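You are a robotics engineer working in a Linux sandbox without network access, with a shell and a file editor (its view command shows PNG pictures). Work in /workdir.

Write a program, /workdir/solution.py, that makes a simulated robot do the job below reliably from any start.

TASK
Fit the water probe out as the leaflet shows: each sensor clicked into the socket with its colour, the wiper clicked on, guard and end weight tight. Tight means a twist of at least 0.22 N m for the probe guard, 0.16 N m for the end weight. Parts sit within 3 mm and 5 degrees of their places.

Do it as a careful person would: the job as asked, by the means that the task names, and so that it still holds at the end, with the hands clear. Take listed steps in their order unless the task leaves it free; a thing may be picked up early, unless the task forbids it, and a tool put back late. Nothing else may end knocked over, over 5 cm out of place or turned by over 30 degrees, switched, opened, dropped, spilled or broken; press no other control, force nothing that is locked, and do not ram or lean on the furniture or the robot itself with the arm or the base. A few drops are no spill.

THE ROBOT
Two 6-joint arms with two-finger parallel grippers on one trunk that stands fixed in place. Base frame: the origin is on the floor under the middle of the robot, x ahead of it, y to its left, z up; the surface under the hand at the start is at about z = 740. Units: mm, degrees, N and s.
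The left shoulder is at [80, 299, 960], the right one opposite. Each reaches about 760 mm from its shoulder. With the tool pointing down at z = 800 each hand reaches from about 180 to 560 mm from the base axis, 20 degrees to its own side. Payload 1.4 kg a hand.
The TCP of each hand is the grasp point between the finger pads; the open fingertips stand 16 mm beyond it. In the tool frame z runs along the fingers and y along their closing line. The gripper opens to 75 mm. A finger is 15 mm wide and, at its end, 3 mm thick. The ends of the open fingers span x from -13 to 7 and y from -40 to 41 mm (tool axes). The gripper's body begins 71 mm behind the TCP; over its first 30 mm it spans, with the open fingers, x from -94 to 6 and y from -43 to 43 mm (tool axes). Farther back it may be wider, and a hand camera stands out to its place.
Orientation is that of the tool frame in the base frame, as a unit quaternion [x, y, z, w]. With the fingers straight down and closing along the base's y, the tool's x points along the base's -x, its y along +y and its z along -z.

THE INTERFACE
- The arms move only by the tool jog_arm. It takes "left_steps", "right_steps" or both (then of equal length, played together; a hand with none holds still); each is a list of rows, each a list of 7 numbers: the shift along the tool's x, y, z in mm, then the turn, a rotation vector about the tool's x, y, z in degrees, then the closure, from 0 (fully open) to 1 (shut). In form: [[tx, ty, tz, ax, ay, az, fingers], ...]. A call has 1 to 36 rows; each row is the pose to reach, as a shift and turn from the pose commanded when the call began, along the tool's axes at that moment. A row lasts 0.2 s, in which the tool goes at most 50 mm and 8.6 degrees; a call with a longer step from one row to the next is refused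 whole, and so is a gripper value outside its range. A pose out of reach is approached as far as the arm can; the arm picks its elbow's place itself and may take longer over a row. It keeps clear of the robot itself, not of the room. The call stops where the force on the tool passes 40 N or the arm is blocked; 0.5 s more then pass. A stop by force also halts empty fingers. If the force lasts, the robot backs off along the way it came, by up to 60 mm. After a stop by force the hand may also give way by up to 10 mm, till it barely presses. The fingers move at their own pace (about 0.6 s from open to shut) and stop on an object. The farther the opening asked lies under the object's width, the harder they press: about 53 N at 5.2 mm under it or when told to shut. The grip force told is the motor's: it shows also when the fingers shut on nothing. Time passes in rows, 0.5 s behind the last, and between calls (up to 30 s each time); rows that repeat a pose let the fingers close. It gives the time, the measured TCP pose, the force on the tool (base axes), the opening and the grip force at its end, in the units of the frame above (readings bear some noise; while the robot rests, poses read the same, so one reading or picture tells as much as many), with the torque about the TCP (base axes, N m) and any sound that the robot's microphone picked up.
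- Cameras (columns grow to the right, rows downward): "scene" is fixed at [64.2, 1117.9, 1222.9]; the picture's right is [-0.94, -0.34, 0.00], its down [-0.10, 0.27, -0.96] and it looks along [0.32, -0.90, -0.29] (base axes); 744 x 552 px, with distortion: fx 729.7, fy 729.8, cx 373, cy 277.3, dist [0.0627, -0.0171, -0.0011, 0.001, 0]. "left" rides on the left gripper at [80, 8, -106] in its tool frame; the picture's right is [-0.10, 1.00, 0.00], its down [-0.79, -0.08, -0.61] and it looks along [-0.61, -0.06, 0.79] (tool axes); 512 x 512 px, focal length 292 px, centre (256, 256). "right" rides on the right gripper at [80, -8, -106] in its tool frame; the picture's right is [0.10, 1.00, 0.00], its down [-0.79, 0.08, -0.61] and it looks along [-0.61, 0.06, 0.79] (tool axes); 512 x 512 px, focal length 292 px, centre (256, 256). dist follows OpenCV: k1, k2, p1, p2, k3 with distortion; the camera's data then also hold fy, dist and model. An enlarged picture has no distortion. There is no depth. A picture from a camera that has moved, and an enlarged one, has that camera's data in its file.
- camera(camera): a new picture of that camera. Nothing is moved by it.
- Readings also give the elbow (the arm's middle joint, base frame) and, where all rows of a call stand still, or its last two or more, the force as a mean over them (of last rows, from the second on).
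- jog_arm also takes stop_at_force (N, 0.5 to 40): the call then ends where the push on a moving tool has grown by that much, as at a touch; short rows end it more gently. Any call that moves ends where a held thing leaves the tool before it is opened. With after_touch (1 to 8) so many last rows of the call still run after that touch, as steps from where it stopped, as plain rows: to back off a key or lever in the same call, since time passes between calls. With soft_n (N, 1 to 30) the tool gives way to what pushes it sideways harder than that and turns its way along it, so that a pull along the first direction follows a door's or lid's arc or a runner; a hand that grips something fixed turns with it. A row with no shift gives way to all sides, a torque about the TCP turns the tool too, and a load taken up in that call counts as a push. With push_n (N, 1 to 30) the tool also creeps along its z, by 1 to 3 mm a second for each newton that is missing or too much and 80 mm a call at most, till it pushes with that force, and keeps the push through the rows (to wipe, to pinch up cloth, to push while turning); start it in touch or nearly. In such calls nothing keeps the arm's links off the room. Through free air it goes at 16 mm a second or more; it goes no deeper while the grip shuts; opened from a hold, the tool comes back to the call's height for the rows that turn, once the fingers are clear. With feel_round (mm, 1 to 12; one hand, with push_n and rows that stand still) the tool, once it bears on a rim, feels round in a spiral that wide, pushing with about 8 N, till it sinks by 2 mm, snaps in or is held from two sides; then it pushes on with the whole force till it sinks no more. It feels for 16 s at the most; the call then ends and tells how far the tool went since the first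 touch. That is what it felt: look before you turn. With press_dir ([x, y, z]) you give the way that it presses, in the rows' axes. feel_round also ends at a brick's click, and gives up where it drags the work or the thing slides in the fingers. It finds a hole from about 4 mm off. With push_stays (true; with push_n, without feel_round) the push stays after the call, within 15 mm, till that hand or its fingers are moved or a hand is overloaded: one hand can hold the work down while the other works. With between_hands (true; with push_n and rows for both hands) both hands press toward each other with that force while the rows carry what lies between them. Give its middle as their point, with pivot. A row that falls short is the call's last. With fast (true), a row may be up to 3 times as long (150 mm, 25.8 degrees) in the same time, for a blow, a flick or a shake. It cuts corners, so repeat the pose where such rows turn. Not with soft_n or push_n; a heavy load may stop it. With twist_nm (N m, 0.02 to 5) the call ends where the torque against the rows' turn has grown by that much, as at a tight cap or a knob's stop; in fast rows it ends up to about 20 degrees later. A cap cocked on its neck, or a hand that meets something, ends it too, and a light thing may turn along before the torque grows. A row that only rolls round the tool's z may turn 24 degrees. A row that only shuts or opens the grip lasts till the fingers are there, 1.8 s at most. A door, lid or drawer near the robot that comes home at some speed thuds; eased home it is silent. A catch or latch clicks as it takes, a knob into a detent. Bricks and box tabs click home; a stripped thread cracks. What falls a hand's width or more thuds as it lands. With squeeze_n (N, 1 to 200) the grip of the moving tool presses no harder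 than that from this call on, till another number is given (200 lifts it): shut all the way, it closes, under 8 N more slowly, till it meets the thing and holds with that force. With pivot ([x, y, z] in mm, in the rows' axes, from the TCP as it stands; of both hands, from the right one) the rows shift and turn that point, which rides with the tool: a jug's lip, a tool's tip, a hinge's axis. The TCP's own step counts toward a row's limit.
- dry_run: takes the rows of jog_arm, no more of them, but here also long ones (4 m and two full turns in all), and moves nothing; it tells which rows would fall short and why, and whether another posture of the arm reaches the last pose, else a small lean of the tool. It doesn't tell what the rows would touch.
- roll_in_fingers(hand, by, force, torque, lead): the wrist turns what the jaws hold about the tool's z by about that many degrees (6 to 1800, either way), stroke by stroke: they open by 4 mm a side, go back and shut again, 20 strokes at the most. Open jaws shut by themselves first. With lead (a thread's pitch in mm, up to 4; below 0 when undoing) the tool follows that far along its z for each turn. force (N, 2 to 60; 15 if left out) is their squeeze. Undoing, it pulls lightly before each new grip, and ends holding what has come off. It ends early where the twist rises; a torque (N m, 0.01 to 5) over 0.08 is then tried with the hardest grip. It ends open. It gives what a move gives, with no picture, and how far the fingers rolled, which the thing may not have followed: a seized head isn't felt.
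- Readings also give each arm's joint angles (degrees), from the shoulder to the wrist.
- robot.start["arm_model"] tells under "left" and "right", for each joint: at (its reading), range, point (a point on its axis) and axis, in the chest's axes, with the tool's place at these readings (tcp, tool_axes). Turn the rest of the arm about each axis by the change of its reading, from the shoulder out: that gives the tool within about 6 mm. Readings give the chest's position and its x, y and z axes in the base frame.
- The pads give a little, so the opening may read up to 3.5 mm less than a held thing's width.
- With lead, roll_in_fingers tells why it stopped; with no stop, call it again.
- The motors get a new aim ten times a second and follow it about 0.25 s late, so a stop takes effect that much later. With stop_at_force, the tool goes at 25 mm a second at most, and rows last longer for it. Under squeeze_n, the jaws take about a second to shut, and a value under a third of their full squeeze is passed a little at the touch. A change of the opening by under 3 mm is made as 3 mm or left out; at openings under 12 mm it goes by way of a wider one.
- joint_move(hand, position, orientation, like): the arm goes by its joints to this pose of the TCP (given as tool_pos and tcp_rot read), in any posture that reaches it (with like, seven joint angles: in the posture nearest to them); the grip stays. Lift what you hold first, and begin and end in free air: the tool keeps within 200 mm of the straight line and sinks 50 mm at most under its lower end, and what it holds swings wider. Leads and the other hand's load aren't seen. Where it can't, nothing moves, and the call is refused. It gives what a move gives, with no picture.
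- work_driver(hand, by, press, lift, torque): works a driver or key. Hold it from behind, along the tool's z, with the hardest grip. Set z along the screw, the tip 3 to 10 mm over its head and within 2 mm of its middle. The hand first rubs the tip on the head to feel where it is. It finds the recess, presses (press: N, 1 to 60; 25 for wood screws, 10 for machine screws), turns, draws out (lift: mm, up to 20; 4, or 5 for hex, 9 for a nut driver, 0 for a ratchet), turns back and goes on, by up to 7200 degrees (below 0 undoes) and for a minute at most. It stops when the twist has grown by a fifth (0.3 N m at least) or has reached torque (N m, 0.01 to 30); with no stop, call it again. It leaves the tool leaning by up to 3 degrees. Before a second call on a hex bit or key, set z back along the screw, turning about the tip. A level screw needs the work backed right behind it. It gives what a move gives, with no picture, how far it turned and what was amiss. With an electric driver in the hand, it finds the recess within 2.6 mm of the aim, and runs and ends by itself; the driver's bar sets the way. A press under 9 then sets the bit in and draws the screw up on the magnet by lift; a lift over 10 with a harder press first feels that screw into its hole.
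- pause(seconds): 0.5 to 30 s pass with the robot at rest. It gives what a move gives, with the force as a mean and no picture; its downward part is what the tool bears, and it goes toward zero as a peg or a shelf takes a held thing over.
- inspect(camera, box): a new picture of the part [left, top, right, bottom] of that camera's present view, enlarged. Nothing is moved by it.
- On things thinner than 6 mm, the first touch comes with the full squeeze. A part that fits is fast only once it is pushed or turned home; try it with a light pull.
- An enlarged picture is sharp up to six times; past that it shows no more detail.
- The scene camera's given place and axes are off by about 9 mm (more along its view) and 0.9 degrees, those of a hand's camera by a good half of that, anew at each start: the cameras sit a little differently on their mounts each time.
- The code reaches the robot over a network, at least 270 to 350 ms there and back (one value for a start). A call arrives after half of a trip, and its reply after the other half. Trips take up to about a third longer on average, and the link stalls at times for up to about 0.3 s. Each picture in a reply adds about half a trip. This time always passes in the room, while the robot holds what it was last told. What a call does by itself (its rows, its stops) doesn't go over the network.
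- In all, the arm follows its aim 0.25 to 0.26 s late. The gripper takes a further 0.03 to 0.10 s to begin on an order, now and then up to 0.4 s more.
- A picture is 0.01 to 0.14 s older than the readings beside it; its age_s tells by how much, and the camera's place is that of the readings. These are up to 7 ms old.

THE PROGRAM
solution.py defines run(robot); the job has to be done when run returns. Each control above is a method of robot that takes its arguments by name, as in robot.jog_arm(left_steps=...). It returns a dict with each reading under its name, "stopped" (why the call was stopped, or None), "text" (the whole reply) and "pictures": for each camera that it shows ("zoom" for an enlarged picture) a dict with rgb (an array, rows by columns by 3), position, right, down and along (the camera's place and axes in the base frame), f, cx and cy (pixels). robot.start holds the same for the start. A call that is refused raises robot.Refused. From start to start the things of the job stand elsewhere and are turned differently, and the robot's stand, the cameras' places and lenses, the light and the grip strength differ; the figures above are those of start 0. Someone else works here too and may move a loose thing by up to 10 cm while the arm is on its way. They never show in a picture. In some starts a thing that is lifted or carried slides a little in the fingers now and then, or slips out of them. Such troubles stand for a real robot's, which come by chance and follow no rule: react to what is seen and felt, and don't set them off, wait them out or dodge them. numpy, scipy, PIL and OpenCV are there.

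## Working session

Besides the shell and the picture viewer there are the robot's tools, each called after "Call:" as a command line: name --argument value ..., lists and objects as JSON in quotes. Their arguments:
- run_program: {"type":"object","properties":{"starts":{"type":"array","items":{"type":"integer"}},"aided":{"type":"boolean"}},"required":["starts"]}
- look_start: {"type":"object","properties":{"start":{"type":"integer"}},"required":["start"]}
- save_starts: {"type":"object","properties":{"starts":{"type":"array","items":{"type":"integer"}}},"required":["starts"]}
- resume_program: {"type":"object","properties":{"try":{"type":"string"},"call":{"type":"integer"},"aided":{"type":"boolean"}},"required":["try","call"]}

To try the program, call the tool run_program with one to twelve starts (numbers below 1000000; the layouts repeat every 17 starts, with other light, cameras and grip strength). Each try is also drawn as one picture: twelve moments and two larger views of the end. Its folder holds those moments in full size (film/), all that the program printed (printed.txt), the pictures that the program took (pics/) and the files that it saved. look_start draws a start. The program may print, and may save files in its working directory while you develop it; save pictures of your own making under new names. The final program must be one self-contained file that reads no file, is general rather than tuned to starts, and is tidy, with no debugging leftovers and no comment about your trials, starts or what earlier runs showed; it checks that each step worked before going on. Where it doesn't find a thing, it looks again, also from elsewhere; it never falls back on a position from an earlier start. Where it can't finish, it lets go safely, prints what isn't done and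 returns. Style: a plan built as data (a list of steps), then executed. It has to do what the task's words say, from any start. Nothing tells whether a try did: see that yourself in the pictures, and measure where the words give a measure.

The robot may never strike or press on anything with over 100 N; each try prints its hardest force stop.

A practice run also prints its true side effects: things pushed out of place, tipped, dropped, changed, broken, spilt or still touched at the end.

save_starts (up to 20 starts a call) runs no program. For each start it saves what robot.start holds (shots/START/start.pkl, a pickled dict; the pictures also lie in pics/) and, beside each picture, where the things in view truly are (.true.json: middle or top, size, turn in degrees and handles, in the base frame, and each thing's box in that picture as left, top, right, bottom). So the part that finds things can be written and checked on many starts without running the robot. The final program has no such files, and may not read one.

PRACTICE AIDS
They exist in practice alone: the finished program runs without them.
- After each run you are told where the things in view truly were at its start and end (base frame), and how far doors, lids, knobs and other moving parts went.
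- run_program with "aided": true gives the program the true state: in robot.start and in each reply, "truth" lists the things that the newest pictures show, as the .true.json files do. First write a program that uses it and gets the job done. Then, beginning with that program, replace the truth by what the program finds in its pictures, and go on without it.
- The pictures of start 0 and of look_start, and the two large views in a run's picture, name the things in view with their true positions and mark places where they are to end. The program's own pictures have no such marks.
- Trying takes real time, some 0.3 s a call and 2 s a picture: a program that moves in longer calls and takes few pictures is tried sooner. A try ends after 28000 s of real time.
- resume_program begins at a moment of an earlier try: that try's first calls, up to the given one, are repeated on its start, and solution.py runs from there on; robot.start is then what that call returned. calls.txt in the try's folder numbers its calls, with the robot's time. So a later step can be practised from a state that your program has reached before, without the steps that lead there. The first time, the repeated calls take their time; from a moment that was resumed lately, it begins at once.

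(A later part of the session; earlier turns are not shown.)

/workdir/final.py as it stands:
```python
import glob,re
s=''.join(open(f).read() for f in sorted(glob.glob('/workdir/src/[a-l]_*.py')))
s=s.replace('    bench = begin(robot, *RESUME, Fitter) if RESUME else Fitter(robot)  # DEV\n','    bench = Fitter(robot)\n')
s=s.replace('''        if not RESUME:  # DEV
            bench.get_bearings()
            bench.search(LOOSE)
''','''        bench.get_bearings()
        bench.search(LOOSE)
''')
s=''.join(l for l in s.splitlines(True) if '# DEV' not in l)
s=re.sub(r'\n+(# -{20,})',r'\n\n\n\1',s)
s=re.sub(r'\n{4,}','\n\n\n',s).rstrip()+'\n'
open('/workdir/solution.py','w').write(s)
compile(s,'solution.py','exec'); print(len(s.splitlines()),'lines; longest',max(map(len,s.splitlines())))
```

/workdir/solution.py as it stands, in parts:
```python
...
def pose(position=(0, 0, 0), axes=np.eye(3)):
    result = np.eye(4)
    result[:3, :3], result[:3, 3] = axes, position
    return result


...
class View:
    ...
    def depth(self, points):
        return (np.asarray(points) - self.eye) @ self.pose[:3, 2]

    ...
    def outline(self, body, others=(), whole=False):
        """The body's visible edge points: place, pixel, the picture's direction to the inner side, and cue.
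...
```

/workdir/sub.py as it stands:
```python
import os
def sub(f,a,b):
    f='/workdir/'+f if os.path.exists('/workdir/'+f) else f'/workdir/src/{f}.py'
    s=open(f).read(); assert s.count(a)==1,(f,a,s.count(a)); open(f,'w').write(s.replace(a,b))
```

```bash
cd /workdir && grep -n "enough\|share_shown" src/*.py | cut -c1-200; cat src/j_handle.py src/i_plan.py
```

```text
src/d_vision.py:116:    def share_shown(self, body):
src/h_look.py:193:    def measure(self, view, name, at, radius, tilt, doubt, enough):
src/h_look.py:196:        shows is under enough or its brass is missing, and the pose."""
src/h_look.py:205:            return score * min(1, view.share_shown(body) / enough) * (1 if view.shows_brass(body) else 0.6), body.pose
src/h_look.py:219:        score, seen = self.measure(view, name, at, 2.5 * kind.grain, 1, doubt=1, enough=0.5)
src/j_handle.py:68:        score, seen = self.measure(view, name, thing.pose, radius, 1.5, doubt=0.92 * (radius > 9), enough=0.28)
src/k_fit.py:24:        for radius, enough in ((6 if near is None else 10, 0.55), (14, 0.55), (10, 0.45)):
src/k_fit.py:30:            if score > enough:


# ------------------------------------------------------------------ picking up and putting down

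TOUCH = 4.5
PINCH = 9


def fit_in_grip(view, part, at, tool, tilt=0.8):
    """Fits a part that the pads hold at about this pose. Returns the agreement, the points tried and the pose."""
    lever = np.eye(6)
    lever[:3, 3:] = np.radians(np.cross(np.eye(3), at[:3, 3] - along(tool, PINCH)).T)
    seen = Body(part.shape, at, lever @ slack((1, 0.3, 1), (tilt, 3, tilt), tool[:3, :3]) @ lever.T
                + slack(0, (0, 0, 0 if part.is_round else 3), at[:3, :3]))
    settle(view, seen, 3)
    return (*view.agreement(seen), seen.pose)


def find_in_grip(view, part, at, tool):
    """Like fit_in_grip, for a part that may have slid and swung far from this pose."""
    pinch, trials = along(tool, PINCH), []
    shifts = np.array([(x, 0, z) for x in range(-16, 17, 2) for z in range(-10, 21, 2)]) @ tool[:3, :3].T
    for angle in range(-60, 61, 5):
        swung = turned(at, angle * tool[:3, 1], pinch)
        points, _, normal, cues = view.outline(Body(part.shape, swung))
        if len(points) >= 40:
            some, scale = slice(None, None, 1 + len(points) // 120), view.f / np.median(view.depth(points))
            pixels = view.project(points[some] + shifts[:, None])
            scores = edge_score(view, pixels, normal[None, some], cues[some], 0.7 * scale).mean(1)
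            trials.append((scores.max() * len(points) ** 0.15, shifted(swung, shifts[scores.argmax()])))

    def merit(result):
        score, count, moved = *result[:2], result[2] @ inv(at)
        return (score - 0.3 - norm(apply(moved, pinch) - pinch) / 150 - norm(rotvec_of(moved)) / 500) * np.sqrt(count)

    likeliest = [swung for _, swung in sorted(trials, key=lambda trial: -trial[0])[:6]]
    return max((fit_in_grip(view, part, trial, tool, 3) for trial in (at, *likeliest)), key=merit)


class Handler(Bench):
    """Picks parts up, carries them and lets them down."""

    def reach(self, hand, goal, within=0.8, tries=3):
        """A short move. What friction leaves undone is made up for by coming once more from the same side."""
        run_up = shifted(goal, 8 * unit((hand.tool - goal)[:3, 3]))
        for again in range(tries):
            stopped = hand.go(run_up, run_up, goal, stride=8) if again else hand.go(goal, stride=10)
            say("reach", again, (hand.tool - goal)[:3, 3])  # DEV
            if stopped or norm(hand.tool[:3, 3] - goal[:3, 3]) < within:
                return

    def lower(self, hand, goal, step=5):
        """Takes the command straight down to the goal. Ends at a touch: the tool stays behind, or the force grows."""
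        hand.aim, before = hand.tool, hand.force
        while hand.aim[2, 3] > goal[2, 3] + 0.1:
            drift = (goal - hand.tool)[:3, 3] * (1, 1, 0)
            drop = min(step, hand.aim[2, 3] - goal[2, 3])
            if hand.move(shifted(hand.aim, 0.4 * drift - drop * UP), stride=4):
                return
            if hand.tool[2, 3] > hand.aim[2, 3] + TOUCH or hand.force[2] > before[2] + 15:
                return hand.ease_off()

    def look_at(self, hand, name, radius):
        """Measures a thing anew within radius (mm) of its place. Returns whether it is there.
        The outline of a lying shaft is faint against its shadow, and does not tell its height."""
        thing = self.things[name]
        view = hand.view(around(thing, radius / 2))
        score, seen = self.measure(view, name, thing.pose, radius, 1.5, doubt=0.92 * (radius > 9), enough=0.28)
        note("look", view, [Body(thing.shape, seen)], hand, name, round(score, 2), seen[:3, 3], (seen - thing.pose)[:3, 3], rotvec_of(seen @ inv(thing.pose)), true_rel(name))  # DEV
        if name == SHAFT and abs(seen[2, 2]) < 0.5 and score > 0.35:
            score, seen = score + 0.15, at_height_of(thing.pose, seen, KINDS[name], view)
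        if score > 0.55:
            thing.pose = seen
        return score > 0.55

    def view_of_load(self, hand, margin):
        view = hand.view(around(Body(KINDS[hand.load].shape, hand.load_pose), margin))
        view.blockers += self.room.others()
        return view

    def look_at_load(self, hand, view=None):
        """Measures how the load sits in the fingers. A heavy one that has slid or swung far is not held well."""
        part, tool, view = KINDS[hand.load], hand.tool, view or self.view_of_load(hand, 0)
        score, count, seen = fit_in_grip(view, part, hand.load_pose, tool)
        if count < 40:
            return
        if score < 0.78:
            view = self.view_of_load(hand, 18)
            score, count, seen = find_in_grip(view, part, hand.load_pose, tool)
            say("wide")  # DEV
        note("load", view, [Body(part.shape, seen)], hand, hand.load, round(score, 2), (inv(tool) @ seen - hand.held)[:3, 3], rotvec_of(inv(tool) @ seen @ inv(hand.held)), count)  # DEV
        if score > 0.5:
            hand.held = inv(tool) @ seen
        shift, turn = norm((hand.held - hand.taken)[:3, 3]), norm(rotvec_of(hand.held @ inv(hand.taken)))
        if isinstance(part, Screw) and (score <= 0.5 or shift > 5 or turn > 6):
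            raise Trouble(f"the {hand.load} has slid in the fingers")

    def stand_off(self, choice, name, back, lift):
        """A pose back from the grip, with a free way to it, from which the camera sees the part well."""
        hand, thing = choice.hand, self.things[name]

        def merit(stand):
            way = self.room.ease(hand, line_of(choice.tool, stand, 10, 90), choice.grip.opening)
            lens = hand.lens(stand)
            seen = len(lens.outline(thing, self.room.others())[0]) / len(lens.outline(thing, whole=True)[0])
            return min(way.min(), 0) + min(way[-1], 15) / 15 + min(seen, 0.7) - (stand - choice.tool)[2, 3] / 300

        return max((backed(choice.tool, share * back, lift + more) for more in (0, 15, 40) for share in (1, 0.5, 0)),
                   key=merit)

    def pick(self, name, choice):
        hand, grip, part = choice.hand, choice.grip, KINDS[name]
        hand.closure = 1 - grip.opening / 75
        for radius, back, lift in ((25, 45, 60), (6, 25, 15)):
            self.travel(hand, self.stand_off(choice, name, back, lift))
            if not self.look_at(hand, name, 6 if self.is_on_seat(name, 30) else radius):
                self.miss(name)
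                raise Trouble(f"the {name} is not where it was")
            sunk = self.sunk(name)
            choice = holding(self.room, hand, name, shifted(self.things[name].pose, sunk), grip, near=choice.tool)
            if choice.ease < -2.5:
                raise Trouble(f"the {name} cannot be reached")
        stand, choice.tool = hand.tool, shifted(choice.tool, -sunk)
        self.reach(hand, choice.tool)
        if name in RODS and abs(self.things[name].pose[2, 2]) < 0.5:
            self.lower(hand, shifted(choice.tool, -12 * UP), step=3)
        hand.set_gap(0, squeeze_n=part.squeeze)
        say("gripped", hand.gap, (inv(choice.tool) @ hand.tool)[:3, 3])  # DEV
        if hand.gap < 1.5:
            hand.set_gap(grip.opening, squeeze_n=200)
            hand.go(stand)
            self.miss(name)
            raise Trouble(f"the fingers missed the {name}")
        miss = (inv(hand.tool) @ choice.tool)[:3, 3] * (1, 0, 1)
        hand.origin = self.miss(name)
        hand.held = hand.taken = shifted(inv(choice.tool) @ hand.origin, miss)
        hand.load, hand.grip, hand.width = name, grip, hand.gap
        line = hand.tool
        for lift in (12, 42):
            hand.go(shifted(line, lift * UP), stride=10)
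        self.look_at_load(hand)

    def let_go(self, hand, at, opening=None):
        """Opens the fingers, leaving the load at this pose, and takes them away."""
        self.things[hand.load], hand.load = Body(KINDS[hand.load].shape, at), None
        hand.set_gap(opening or hand.grip.opening, squeeze_n=200)
        self.withdraw(hand)

    def put_down(self, hand, place):
        """Lets the load down on the table, in this pose."""
        goal = place @ inv(hand.held)
        self.travel(hand, shifted(goal, 40 * UP))
        with contextlib.suppress(Trouble):
            self.look_at_load(hand)
        middle = KINDS[hand.load].middle
        level = levelled(hand.load_pose, middle)
        place = shifted(level, apply(place, middle) - apply(level, middle))
        goal = place @ inv(hand.held)
        self.reach(hand, shifted(goal, 10 * UP))
        self.lower(hand, shifted(goal, -8 * UP), step=3)
        hand.ease_off()
        self.let_go(hand, place)

    def take(self, name):
        """Picks the part up so that it can be fitted, after setting it down more handily if need be."""
        for hand in self.hands:
            if hand.load == name:
                return hand
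        seatings = {}
        for staged in range(3):
            at = shifted(self.things[name].pose, self.sunk(name))
            choice = best_of(picks(self.room, self.hands, name, at, seatings), self.failed)
            if choice is None or choice.ease < HANDY and not staged and self.is_on_table(name):
                ways = stagings(self.room, self.hands, name, at, self.bare_table(), seatings)
                choice = best_of(itertools.islice(ways, 40), self.failed) or choice
            if choice is None:
                break
            say("choice", name, choice.hand.name, KINDS[name].carries.index(choice.grip), round(choice.ease), choice.goal is not None)  # DEV
            try:
                self.pick(name, choice)
            except Trouble:
                if name in self.things:
                    self.failed.append((choice.hand, choice.grip))
                raise
            if choice.goal is None:
                return choice.hand
            self.put_down(choice.hand, choice.goal)
        self.miss(name)
        raise Trouble(f"neither hand can take the {name}")


# ------------------------------------------------------------------ choosing hands and grips

HANDY = 10


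class Choice:
    """A hand, a grip and the tool pose that takes it, with how comfortable that is and where it is to lead."""

    def __init__(self, ease, hand, grip, tool, goal=None):
        self.ease, self.hand, self.grip, self.tool, self.goal = ease, hand, grip, tool, goal


def backed(tools, back, lift):
    """Tool poses drawn back along the level part of the fingers, and lifted."""
    tools = np.array(tools)
    tools[..., :3, 3] += lift * UP - back * tools[..., :3, 2] * (1, 1, 0)
    return tools


def best_of(choices, failed=()):
    """The most comfortable choice. A hand and grip count less for each time that they are listed as failed."""
    return max((choice for choice in choices if choice.ease > 0), default=None,
               key=lambda choice: choice.ease * 0.6 ** failed.count((choice.hand, choice.grip)))


def holding(room, hand, name, at, grip, lifts=(30, 60), in_sight=True, near=None):
    """The best way for this hand to hold the part with this grip at a pose, and to go up from there, turned little
    from the tool pose near. The arm is stiffest where the fingers point straight away from its base."""
    part, room = KINDS[name], room.but(name)
    tools = np.array([at @ spin @ grip.tool for spin in part.spins])
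    tools = tools[(arm_posture(hand.side, tools, hand.offsets)[0] > 3) & (abs(tools[:, 2, 1]) < 0.6)]
    if near is not None:
        tools = tools[tools[:, :3, 1] @ near[:3, 1] > np.cos(np.radians(14))] if KINDS[name].is_round else tools
    if not len(tools):
        return Choice(-99, hand, grip, None)
    ease = room.plus(name, Body(part.shape, at)).ease(hand, tools, grip.opening)
    for lift in lifts:
        free = ease > 0
        if free.any():
            ease[free] = np.minimum(ease[free], room.ease(hand, backed(tools[free], 0, lift), grip.opening))
    share = 1 - abs(tools[:, 2, 1]) - 0.3 * abs(tools[:, :3, 1] @ unit((at[:3, 3] - arm_base(hand.side)) * (1, 1, 0)))
    if in_sight:
        eyes = backed(tools, 25, 25) @ vec(80, 8 * hand.side, -106, 1)
        share *= np.where(room.screened(apply(at, part.middle) + 4 * UP, eyes[:, :3]), 0.3, 1)
    ease = np.where(ease > 0, ease * share, ease + share - 1)
    return Choice(ease.max(), hand, grip, tools[ease.argmax()])


def seating(room, hand, name, grip):
    part = KINDS[name]
    lowest = room.things[PROBE].pose @ part.seat @ pose((0, 0, part.let_go))
    return holding(room, hand, name, lowest, grip, (part.gates[0] / 2, part.gates[0] + 20), False)


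def picks(room, hands, name, at, seatings):
    """The ways to take the part from this pose that also let it be fitted. seatings caches the latter."""
    for hand in hands:
        for grip in KINDS[name].grips:
            if (hand, grip) not in seatings:
                seatings[hand, grip] = seating(room, hand, name, grip).ease
            if seatings[hand, grip] > 0:
                choice = holding(room, hand, name, at, grip)
                low, high = sorted((choice.ease, seatings[hand, grip]))
                choice.ease = low * (0.8 + high / 120) * (1 - grip.cost / 30)
                yield choice


def free_places(room, name, at, is_bare):
    """Poses on bare table in which the part keeps clear of the other things, the handiest first,
    each with the effort of getting there."""
    part, others = KINDS[name], room.others(name)
    middle = apply(at, part.middle)
    turns = range(-180, 180, 30) if not part.is_round or at[2, 2] < 0.5 else [0]
    moves = [(norm((x, y)) / 30 + abs(turn) / 60, vec(x, y, 0), turn)
             for x in range(-300, 101, 50) for y in range(-250, 251, 50) for turn in turns]
    for effort, shift, turn in sorted(moves, key=lambda move: move[0]):
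        place = shifted(turned(at, turn * UP, middle), shift)
        skin = apply(place, part.shape.skin())
        if is_bare(skin).all() and all(body.shape.distance(apply(inv(body.pose), skin)).min() > 30 for body in others):
            yield place, effort


def on_side(part, at, tool):
    """The pose in which a part that is upside down rests when this tool has tipped it back by a quarter turn."""
    at = turned(at, 90 * np.sign(tool[2, 0]) * -unit(tool[:3, 1] * (1, 1, 0)), apply(at, part.middle))
    return shifted(at, UP * (TABLE - apply(at, part.shape.skin())[:, 2].min()))


def stagings(room, hands, name, at, is_bare, seatings):
    """Ways to carry the part to a pose on the table from which it can be taken to be fitted."""
    carries = [holding(room, hand, name, at, grip) for hand in hands for grip in KINDS[name].carries]
    carries = sorted((carry for carry in carries if carry.ease > 0), key=lambda carry: carry.grip.cost - carry.ease)
    if not carries:
        return
    rest = on_side(KINDS[name], at, carries[0].tool) if at[2, 2] < -0.5 else at
    for place, effort in free_places(room, name, rest, is_bare):
        onward = best_of(picks(room, hands, name, place, seatings))
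        if onward is None or onward.ease < HANDY:
            continue
        for carry in carries[:12]:
            tools = [shifted(place @ inv(at) @ carry.tool, lift * UP) for lift in (0, 30, 60)]
            ease = min(room.but(name).ease(carry.hand, tools, carry.grip.opening).min(), carry.ease, 1.4 * onward.ease)
            if ease > 0:
                yield Choice(ease * (1 - (carry.grip.cost + effort) / 50), carry.hand, carry.grip, carry.tool, place)


def sweeps(room, hands, name, working):
    """The ways to screw the part home: each with the tool pose at which a stroke begins, and the stroke's angle."""
    part, home = KINDS[name], room.things[PROBE].pose @ KINDS[name].seat
    room, seat = room.plus(name, Body(part.shape, home)), home[:3, 3]
    for hand in hands:
        for grip in part.wrenches:
            ahead = azimuth_of(seat - arm_base(hand.side))
            tools = np.array([upright(seat, ahead + turn) @ grip.tool for turn in range(55, -56, -5)])
            ease = room.ease(hand, tools, 75)
            for least in (16, 6):
                edges = np.flatnonzero(np.diff(np.r_[0, ease > least, 0]))
                for first, end in zip(edges[::2], edges[1::2]):
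                    angle = 5 * (end - 1 - first)
                    merit = angle - 90 + 4 * least - 5 * grip.cost + 15 * (hand is working)
                    yield Choice(merit, hand, grip, tools[first], angle)
```

```bash
cd /workdir && cat src/k_fit.py src/l_main.py | grep -v "# DEV"
```

```text
# ------------------------------------------------------------------ fitting the parts

THREAD_PITCH = 2.0
HARDEST_PUSH = 56
FINGERTIP = vec(6, 0, 16)


class Fitter(Handler):
    """Brings parts to the probe and makes them fast. seat_seen is where the last gauging saw the part's seat."""

    seat_seen = None

    def see_probe(self, hand, also=(), near=None):
        """The probe's pose as this hand sees it from where it is, and the picture, which shows these bodies too.
        near is where it was last seen while the arm is bent by a load."""
        at = self.things[PROBE].pose if near is None else near
        fitted = [KINDS[name] for name in self.fitted]
        whole = Group((self.things[PROBE].shape, pose()), *((part.shape, part.seat) for part in fitted))
        top = max([0] + [part.seat[2, 3] + 2 * part.middle[2] for part in fitted])
        low = min([max(top - 95, -28)] + [(body.pose - at)[2, 3] - 40 for body in also])
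        rims = [28 * heading(azimuth) + z * UP for azimuth in range(0, 360, 45) for z in (low, top)]
        for radius, enough in ((6 if near is None else 10, 0.55), (14, 0.55), (10, 0.45)):
            seen = Body(whole, at, slack(radius, 0.4))
            view = hand.view(np.vstack([apply(at, rims), *map(around, also)]))
            view.blockers += [body for body in self.room.others(PROBE, *self.fitted) if body not in also]
            score = settle(view, seen, radius, also)
            if score > enough:
                view.blockers.append(seen)
                return seen.pose, view
            hand.wait_for_rest()
        raise Trouble("the probe is not to be made out")

    def see_seat(self, hand):
        """Measures the load and its seat in one picture. Returns the seat's pose."""
        part = KINDS[hand.load]
        probe, view = self.see_probe(hand, [Body(part.shape, hand.load_pose)])
        self.look_at_load(hand, view)
        return probe @ part.seat

    def gauge(self, hand, name, highest, least=0.6):
        """How far above its seat the part sits. If it agrees less than least with the picture, it is missing."""
        part = KINDS[name]
        probe, view = self.see_probe(hand, [self.things[name]])
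        self.seat_seen = seat = probe @ part.seat
        trials = []
        for height, skew in itertools.product(np.arange(0, highest + 1, 1.5), part.skews):
            tilt = 0.4 + norm(skew[:2]) / 4
            trial = Body(part.shape, seat @ pose(height * UP, rotation(skew)), slack((0.5, 0.5, 1), (tilt, tilt, 3)))
            fit(view, trial, (1, 0.7, 0.5, 0.4))
            trials.append((view.agreement(trial)[0] - norm(skew) / 200, inv(seat) @ trial.pose))
        score, off = max(trials, key=lambda trial: trial[0])
        if score < least:
            self.miss(name)
            return None
        self.things[name].pose = self.seat_of(name) @ pose(off[2, 3] * UP, off[:3, :3])
        return off[2, 3]

    def tool_for(self, hand, seat, height):
        """The tool pose, turned least from the present one, that holds the load this high above its seat."""
        at, now = seat @ pose((0, 0, height)), hand.load_pose
        if KINDS[hand.load].is_round:
            at = pose(at[:3, 3], rotation(swing(now[:3, 2], at[:3, 2])) @ now[:3, :3])
        return at @ inv(hand.held)

    def align(self, hand, height):
        """Brings the load this high above its seat. Returns the seat.
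        Each correction ends with the same little motion, so that the joints' friction stays alike."""
        for _ in range(6):
            seat = self.see_seat(hand)
            goal = self.tool_for(hand, seat, height)
            off = (goal @ hand.held - hand.load_pose)[:3, 3]
            if norm(off[:2]) < 0.9 and abs(off[2]) < 2.5 and norm(rotvec_of(goal @ inv(hand.tool))) < 1.5:
                break
            hand.go(shifted(goal, 4 * UP + 2 * goal[:3, 1]), goal, stride=5)
        return seat

    def circle(self, hand, about, radius):
        """Bears down lightly and goes round this tool pose, so that the load drops into what it has just missed."""
        bearing = nudged(about, give(hand.side, about, -5 * UP))
        inward = azimuth_of(arm_base(hand.side) - about[:3, 3])
        hand.move(*(shifted(bearing, radius * heading(inward + turn)) for turn in range(-30, 390, 30)), bearing)
        hand.ease_off()

    def enter(self, hand, seat, gate, below):
        """Lets the load down through one of its gates, and on to below if nothing holds it up.
        What is to drop to its seat only has to be centred, as a fingertip may keep it from going in."""
        part = KINDS[hand.load]
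        inside = max(gate - 2, (gate + part.rest) / 2)
        for radius in (0, 2, 3.5, 5, 6.5):
            if radius:
                self.circle(hand, self.tool_for(hand, seat, gate - 2), radius)
            self.lower(hand, self.tool_for(hand, seat, max(below, gate - 12)), step=4)
            if gate < part.blind:
                if hand.height_over(seat) < gate - 6:
                    return
                seat = shifted(seat, hand.force * (0.08, 0.08, 0))
                continue
            aside, height = hand.off(self.see_seat(hand))
            if aside < (1.2 if part.let_go else 4.5) and (height < inside or part.let_go and radius):
                if below < gate - 12:
                    self.lower(hand, self.tool_for(hand, seat, below), step=12)
                return
            if aside > 2.5:
                hand.go(self.tool_for(hand, seat, gate + 6), stride=5)
                seat = self.align(hand, gate + 4)
        raise Trouble(f"the {hand.load} does not go in")

    def insert(self, hand):
        """Takes the load over its seat and down through its gates, till it rests."""
        name, part = hand.load, KINDS[hand.load]
        choice = seating(self.room, hand, name, hand.grip)
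        if choice.ease <= 0:
            raise Trouble(f"the {name} cannot be brought to its place")
        seat = self.seat_of(name)
        self.travel(hand, shifted(choice.tool, (part.gates[0] + 20 - part.let_go) * UP))
        for gate, below in zip(part.gates, [gate + 4 for gate in part.gates[1:]] + [part.rest - 1.5]):
            if gate > part.blind:
                seat = self.align(hand, gate + 4)
            self.enter(hand, seat, gate, below)

    def press(self, hand):
        """Pushes straight down, harder and harder, till it clicks or gives way; then takes the push back.
        The arm bends more than its readings tell, so the camera keeps the tool on its line.
        Returns whether the load may have latched, as it has not merely slid."""
        line, eased, gone = hand.tool, hand.aim, np.zeros(3)
        first = probe = self.see_probe(hand)[0]
        try:
            for force in range(4, HARDEST_PUSH, 4):
                harder = nudged(hand.aim, give(hand.side, line, -4 * UP))
                if self.link.heard_click() or hand.move(shifted(harder, -0.8 * gone * (1, 1, 0)), stride=2, turn=1):
                    break
                probe, depth = self.see_probe(hand, near=probe)[0], gone[2]
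                gone = (first @ inv(probe) @ hand.tool - line)[:3, 3]
                if norm(gone[:2]) > 6 or depth - gone[2] > 2:
                    return False
                if force > 8 and depth - gone[2] > 0.65:
                    break
            return True
        finally:
            hand.move(shifted(eased, min(gone[2], 0) * UP), stride=4)

    def resists_pull(self, hand):
        """Whether the load stays where it is at a light pull."""
        line, eased, before = hand.tool, hand.aim, self.see_probe(hand)[0]
        hand.move(shifted(line, 8 * UP), stride=2)
        risen = (before @ inv(self.see_probe(hand, near=before)[0]) @ hand.tool - line)[2, 3]
        hand.move(eased, stride=2)
        return risen < 0.8 and not self.link.heard_pop()

    def look_on_probe(self, name):
        part = KINDS[name]
        choice = best_of(seating(self.room, hand, name, grip) for hand in self.hands for grip in part.grips)
        if choice:
            self.things[name] = Body(part.shape, self.seat_of(name))
            self.travel(choice.hand, self.stand_off(choice, name, 45, 15))
            self.gauge(choice.hand, name, part.gates[-1], least=0.72)

    def look_on_table(self, name):
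        self.search([thing for thing in LOOSE if thing not in self.fitted], fallen=name)

    def find_again(self, name):
        """Looks for a part that is not where it was, first where the hands are."""
        at_probe = any(norm((hand.tool - self.seat_of(name))[:2, 3]) < 85 for hand in self.hands)
        for look in (self.look_on_probe, self.look_on_table)[::1 if at_probe else -1]:
            look(name)
            if name in self.things:
                return
        raise Trouble(f"the {name} is nowhere to be seen")

    def height_of(self, hand, name, highest=9):
        height = self.gauge(hand, name, highest)
        if height is None:
            raise Trouble(f"the {name} is not on the probe")
        return height

    def tamp(self, name):
        """Presses the ring down with a fingertip on either side of the neck. Returns the hand."""
        seat = self.seat_of(name)
        self.things[name] = Body(KINDS[name].shape, seat)
        choice = best_of(holding(self.room, hand, name, seat, grip) for hand in self.hands for grip in TAMPS)
        if choice is None:
            raise Trouble(f"the {name} cannot be reached")
        hand = choice.hand
        hand.closure = 1 - choice.grip.opening / 75
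        self.travel(hand, shifted(choice.tool, 28 * UP))
        tool = self.see_probe(hand)[0] @ inv(self.things[PROBE].pose) @ choice.tool
        self.reach(hand, shifted(tool, 24 * UP))
        self.lower(hand, shifted(tool, -11 * UP), step=4)
        hand.go(shifted(tool, 28 * UP), stride=12)
        return hand

    def slip_on(self, name):
        """Lets the ring go over the neck, down which it slides. If it sticks, it is pressed down; if it is cocked
        at the top, it is taken off again."""
        def is_on_neck():
            return self.is_on_seat(name, 25) and angle_between(self.things[name].pose[:3, 2], UP) < 10.5

        if not is_on_neck():
            hand = self.take(name)
            if apply(inv(hand.held), FINGERTIP)[2] < 1.2:
                self.put_down(hand, hand.origin)
                raise Trouble(f"the {name} sits too deep in the fingers")
            self.insert(hand)
            self.let_go(hand, self.seat_of(name), 14)
            height = self.gauge(hand, name, 24)
            if height is not None and not is_on_neck():
                raise Trouble(f"the {name} is cocked")
            if height is not None and height < 1.5:
                return
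        if self.height_of(self.tamp(name), name, 24) > 1.5:
            raise Trouble(f"the {name} is stuck on the neck")

    def square_up(self, name):
        """Turns a part that is not round, and the shaft under it, till it points the way that the leaflet shows.
        Which way it points is seen from above."""
        hand = max(self.hands, key=lambda hand: (hand.grip in KINDS[name].grips, hand.tool[2, 3] < 1000))
        hand.closure = 1 - hand.grip.opening / 75
        above = [backed(self.seat_of(name) @ hand.grip.tool, 15, lift) for lift in (72, 64, 56, 48)]
        for allowed in (2, 2, 2.5, 3, 3.5):
            self.travel(hand, above[np.argmax(self.room.ease(hand, above, hand.grip.opening) > 0)])
            self.height_of(hand, name)
            off = inv(self.seat_of(name)) @ self.things[name].pose
            skew = azimuth_of(off[:3, 0])
            if abs(skew) < allowed:
                return
            hand.go(backed(self.seat_seen @ off @ hand.grip.tool, 15, 25), stride=15)
            tool = self.see_probe(hand)[0] @ KINDS[name].seat @ off @ hand.grip.tool
            self.reach(hand, tool)
            hand.set_gap(0)
            hand.move(turned(hand.aim, -skew * UP, (tool @ inv(hand.grip.tool))[:3, 3]), rest=1)
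            hand.set_gap(hand.grip.opening)
            self.withdraw(hand)
        raise Trouble(f"the {name} points the wrong way")

    def push_home(self, name):
        """Sets the part into its socket and presses till it is heard to click or resists a pull.
        A rod that does neither is left standing there, to be gripped anew."""
        hand = self.take(name)
        self.link.sounds = ""
        self.insert(hand)
        for _ in range(5):
            may_hold = self.press(hand)
            clicked = self.link.heard_click()
            aside, height = (0, 0) if clicked else hand.off(self.see_seat(hand))
            if aside > 4.5 or angle_between(hand.load_pose[:3, 2], UP) > 6 and not clicked:
                break
            if clicked or may_hold and height < 2.5 and self.resists_pull(hand):
                self.let_go(hand, self.seat_of(name))
                if self.height_of(hand, name) < (2 if clicked else 0.9) and not self.link.heard_pop():
                    return
                break
            self.link.sounds = ""
        if hand.load in RODS and aside < 2 and height < 5:
            self.failed.append((hand, hand.grip))
            self.let_go(hand, hand.load_pose)
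        raise Trouble(f"the {name} has not clicked in")

    def click_in(self, name):
        if not (self.link.heard_click() and self.is_on_seat(name, 2)):
            self.push_home(name)
        if not KINDS[name].is_round:
            self.square_up(name)
            if self.link.heard_pop():
                raise Trouble(f"the {name} has come loose")

    def turn(self, hand, axis, angle, **options):
        """Turns the command clockwise about the vertical through axis, following the thread down."""
        turns = np.linspace(0, angle, 1 + int(np.ceil(angle / 7)))[1:]
        return hand.move(*(shifted(turned(hand.aim, -turn * UP, axis), -turn / 360 * THREAD_PITCH * UP)
                           for turn in turns), turn=7.1, **options)

    def tighten(self, hand, axis, twist):
        """Turns on in small steps till the torque has shown well over this twist three times.
        Returns the least of these three readings, or 0."""
        readings = [0, 0]
        for _ in range(10):
            self.turn(hand, axis, 3, rest=2)
            readings = sorted([*readings, hand.twist_about(axis)])
            if readings[-3] > twist + 0.2:
                return readings[-3]
        return 0

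    def screw_on(self, name):
        """Sets the part on its thread, turns it a little so that it stays, and screws it home."""
        part, hand = KINDS[name], None
        if not self.is_on_seat(name, part.rest + 1):
            hand = self.take(name)
            self.insert(hand)
            axis = hand.load_pose[:3, 3]
            ahead = [turned(hand.tool, -turn * UP, axis) for turn in range(5, 50, 5)]
            self.turn(hand, axis, 5 * np.cumprod(self.room.ease(hand, ahead, 75) > 10).sum() + 1)
            self.let_go(hand, self.seat_of(name) @ pose((0, 0, part.rest)))
        self.screw_home(name, hand)

    def screw_home(self, name, hand):
        """Turns the part stroke by stroke till it is down on its seat and tight."""
        part = KINDS[name]
        sweep = best_of(sweeps(self.room, self.hands, name, hand))
        if sweep is None:
            raise Trouble(f"there is no room to turn the {name}")
        hand, axis = sweep.hand, self.seat_of(name)[:3, 3]
        hand.closure, start = 0, shifted(sweep.tool, part.rest * UP)
        self.travel(hand, backed(start, 50, 10))
        self.reach(hand, backed(start, 15, 0), tries=1)
        twist = 0
        for _ in range(int(3 * 360 * part.rest / THREAD_PITCH / sweep.goal)):
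            hand.wait_for_rest()
            height = self.height_of(hand, name)
            if twist and height < 1.2:
                print(f"The {name} is tight at {twist:.2f} N m.")
                return self.withdraw(hand)
            axis = self.seat_seen[:3, 3]
            start = shifted(sweep.tool, axis - self.seat_of(name)[:3, 3] + height * UP)
            self.reach(hand, start, within=1.2, tries=2)
            hand.set_gap(0, squeeze_n=150 * part.twist + 5)
            stopped = self.turn(hand, axis, sweep.goal, twist_nm=0.3)
            left = sweep.goal - wrap(azimuth_of(start[:3, 1]) - azimuth_of(hand.tool[:3, 1]))
            twist = self.tighten(hand, axis, part.twist) if stopped and left > 30 else 0
            hand.set_gap(75)
            back = wrap(azimuth_of(start[:3, 1]) - azimuth_of(hand.tool[:3, 1]))
            way_back = [turned(start, -turn * UP, axis) for turn in np.linspace(back, 0, 2 + int(back / 6))]
            hand.move(*way_back, turn=7.1, rest=1)
        raise Trouble(f"the {name} does not get tight")

    def tick_off(self, name):
        self.fitted.append(name)
        self.things[name].pose = self.seat_of(name)

    def back_out(self, hand):
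        """Takes the load straight up, if it is among its gates."""
        aside, height = hand.off(self.seat_of(hand.load))
        rise = KINDS[hand.load].gates[0] + 20 - height
        if aside < 30 and rise > 0:
            hand.go(shifted(hand.tool, rise * UP), stride=6)

    def get_free(self, afresh=False):
        """Takes the hands out of whatever they were at. A load goes back where it stood, unless it is a light one
        that can be fitted as it is held; afresh gives that grip up too."""
        for hand in self.hands:
            if hand.load:
                self.back_out(hand)
                self.failed += [(hand, hand.grip)] * afresh
                if afresh or isinstance(KINDS[hand.load], Screw) or hand.grip not in KINDS[hand.load].grips:
                    self.put_down(hand, hand.origin)
            elif hand.closure > 0.9:
                hand.set_gap(min(hand.gap + 20, 75), squeeze_n=200)
                self.withdraw(hand)

    def stand_back(self):
        """Puts back what a hand still holds, and parks the hands."""
        for _ in range(3):
            with contextlib.suppress(Trouble):
                self.get_free(afresh=True)
        for hand in self.hands:
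            with contextlib.suppress(Trouble):
                self.drive(hand, lookout(hand, 50))


# ------------------------------------------------------------------ the job

ATTEMPTS = 6
Step = collections.namedtuple("Step", "part action")


def make_plan(probe):
    """The leaflet's steps, for the probe at this pose. Far sockets are filled before near ones."""
    sensors = sorted(SENSORS, key=lambda name: -norm((probe @ KINDS[name].seat)[:3, 3] - arm_base(1)))
    return [Step(RING, Fitter.slip_on),
            *(Step(sensor, Fitter.click_in) for sensor in sensors),
            Step(SHAFT, Fitter.click_in),
            Step(BRUSH, Fitter.click_in),
            Step(GUARD, Fitter.screw_on),
            Step(WEIGHT, Fitter.screw_on)]


def carry_out(bench, step):
    """Does one step of the plan, taking it up again from where things stand if its checks fail."""
    for attempt in range(1, ATTEMPTS + 1):
        try:
            bench.get_free(afresh=attempt == 4)
            if step.part not in bench.things and all(hand.load != step.part for hand in bench.hands):
                bench.find_again(step.part)
            step.action(bench, step.part)
            return bench.tick_off(step.part)
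        except Trouble as trouble:
            if attempt == ATTEMPTS:
                raise
            print(f"Trying again: {trouble}.")


def run(robot):
    try:
            bench.get_bearings()
            bench.search(LOOSE)
        for step in make_plan(bench.things[PROBE].pose):
            carry_out(bench, step)
    except Exception as trouble:
        print(f"Stopped: {trouble}.")
    bench.stand_back()
    left = [name for name in PARTS if name not in bench.fitted]
    print(f"Not done: {', '.join(left)}." if left else "The probe is fitted out.")
```

```bash
cd /workdir && python3 - <<'E'
from sub import sub
sub('d_vision','''        """The share of the body's outline that is in sight. A sliver of it counts for nothing."""
        part, whole = (self.outline(body, whole=whole)[1].astype(np.float32) for whole in (False, True))
        if len(part) < 8:
            return 0
        part_area, whole_area = (cv2.contourArea(cv2.convexHull(pixels)) for pixels in (part, whole))
        return min(len(part) / len(whole), 12 * part_area / (whole_area + 1))
''','''        """The share of the body's outline that is in sight, by its length in the picture.
        A sliver of it counts for nothing."""
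        part, whole = (self.outline(body, whole=whole)[1].astype(np.float32) for whole in (False, True))
        if len(part) < 8:
            return 0
        cell = 2 * self.f / max(self.depth(body.pose[:3, 3]), 20)
        part_length, whole_length = (len(np.unique(pixels // cell, axis=0)) for pixels in (part, whole))
        part_area, whole_area = (cv2.contourArea(cv2.convexHull(pixels)) for pixels in (part, whole))
        return min(part_length / whole_length, 12 * part_area / (whole_area + 1))
''')
sub('h_look','doubt=1, enough=0.5)','doubt=1, enough=0.46)')
sub('j_handle','enough=0.28)','enough=0.26)')
E
cat src/l_main.py | tail -25; cat verdict.py; python3 final.py && python3 lint.py; wc solution.py
```

```text
            step.action(bench, step.part)
            return bench.tick_off(step.part)
        except Trouble as trouble:
            say("TROUBLE", trouble, true_rel(step.part))  # DEV
            if attempt == ATTEMPTS:
                raise
            print(f"Trying again: {trouble}.")


def run(robot):
    bench = begin(robot, *RESUME, Fitter) if RESUME else Fitter(robot)  # DEV
    try:
        if not RESUME:  # DEV
            bench.get_bearings()
            bench.search(LOOSE)
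        for step in make_plan(bench.things[PROBE].pose):
            if step.part in bench.fitted: continue  # DEV
            carry_out(bench, step)
    except Exception as trouble:
        if not isinstance(trouble, Trouble): say(traceback.format_exc()[-900:]); print("CRASH")  # DEV
        print(f"Stopped: {trouble}.")
    bench.stand_back()
    left = [name for name in PARTS if name not in bench.fitted]
    print(f"Not done: {', '.join(left)}." if left else "The probe is fitted out.")
    save_log()  # DEV
"""per-run verdict from the last truth logged (aided dev runs)"""
import sys,glob,re
for d in sorted(sum((glob.glob(f'/workdir/runs/{p}_*') for p in sys.argv[1:]),[])):
    s=open(d+'/say.txt').read(); p=open(d+'/printed.txt').read().strip().split('\n')
    low=re.findall(r'lowered (\S+) (\S+)',s); circ=sum(r!='0' for _,r in low)
    print(d[14:],'| circles',circ,'pulls',s.count('] pull'),'presses',len(re.findall(r'\] press 4 ',s)),'pop',len(re.findall(r'\bpop',s)),'thud',s.count('thud'),'|',' / '.join(p)[:230])
2135 lines; longest 120
unused def run
  2135  13013 105925 solution.py
```

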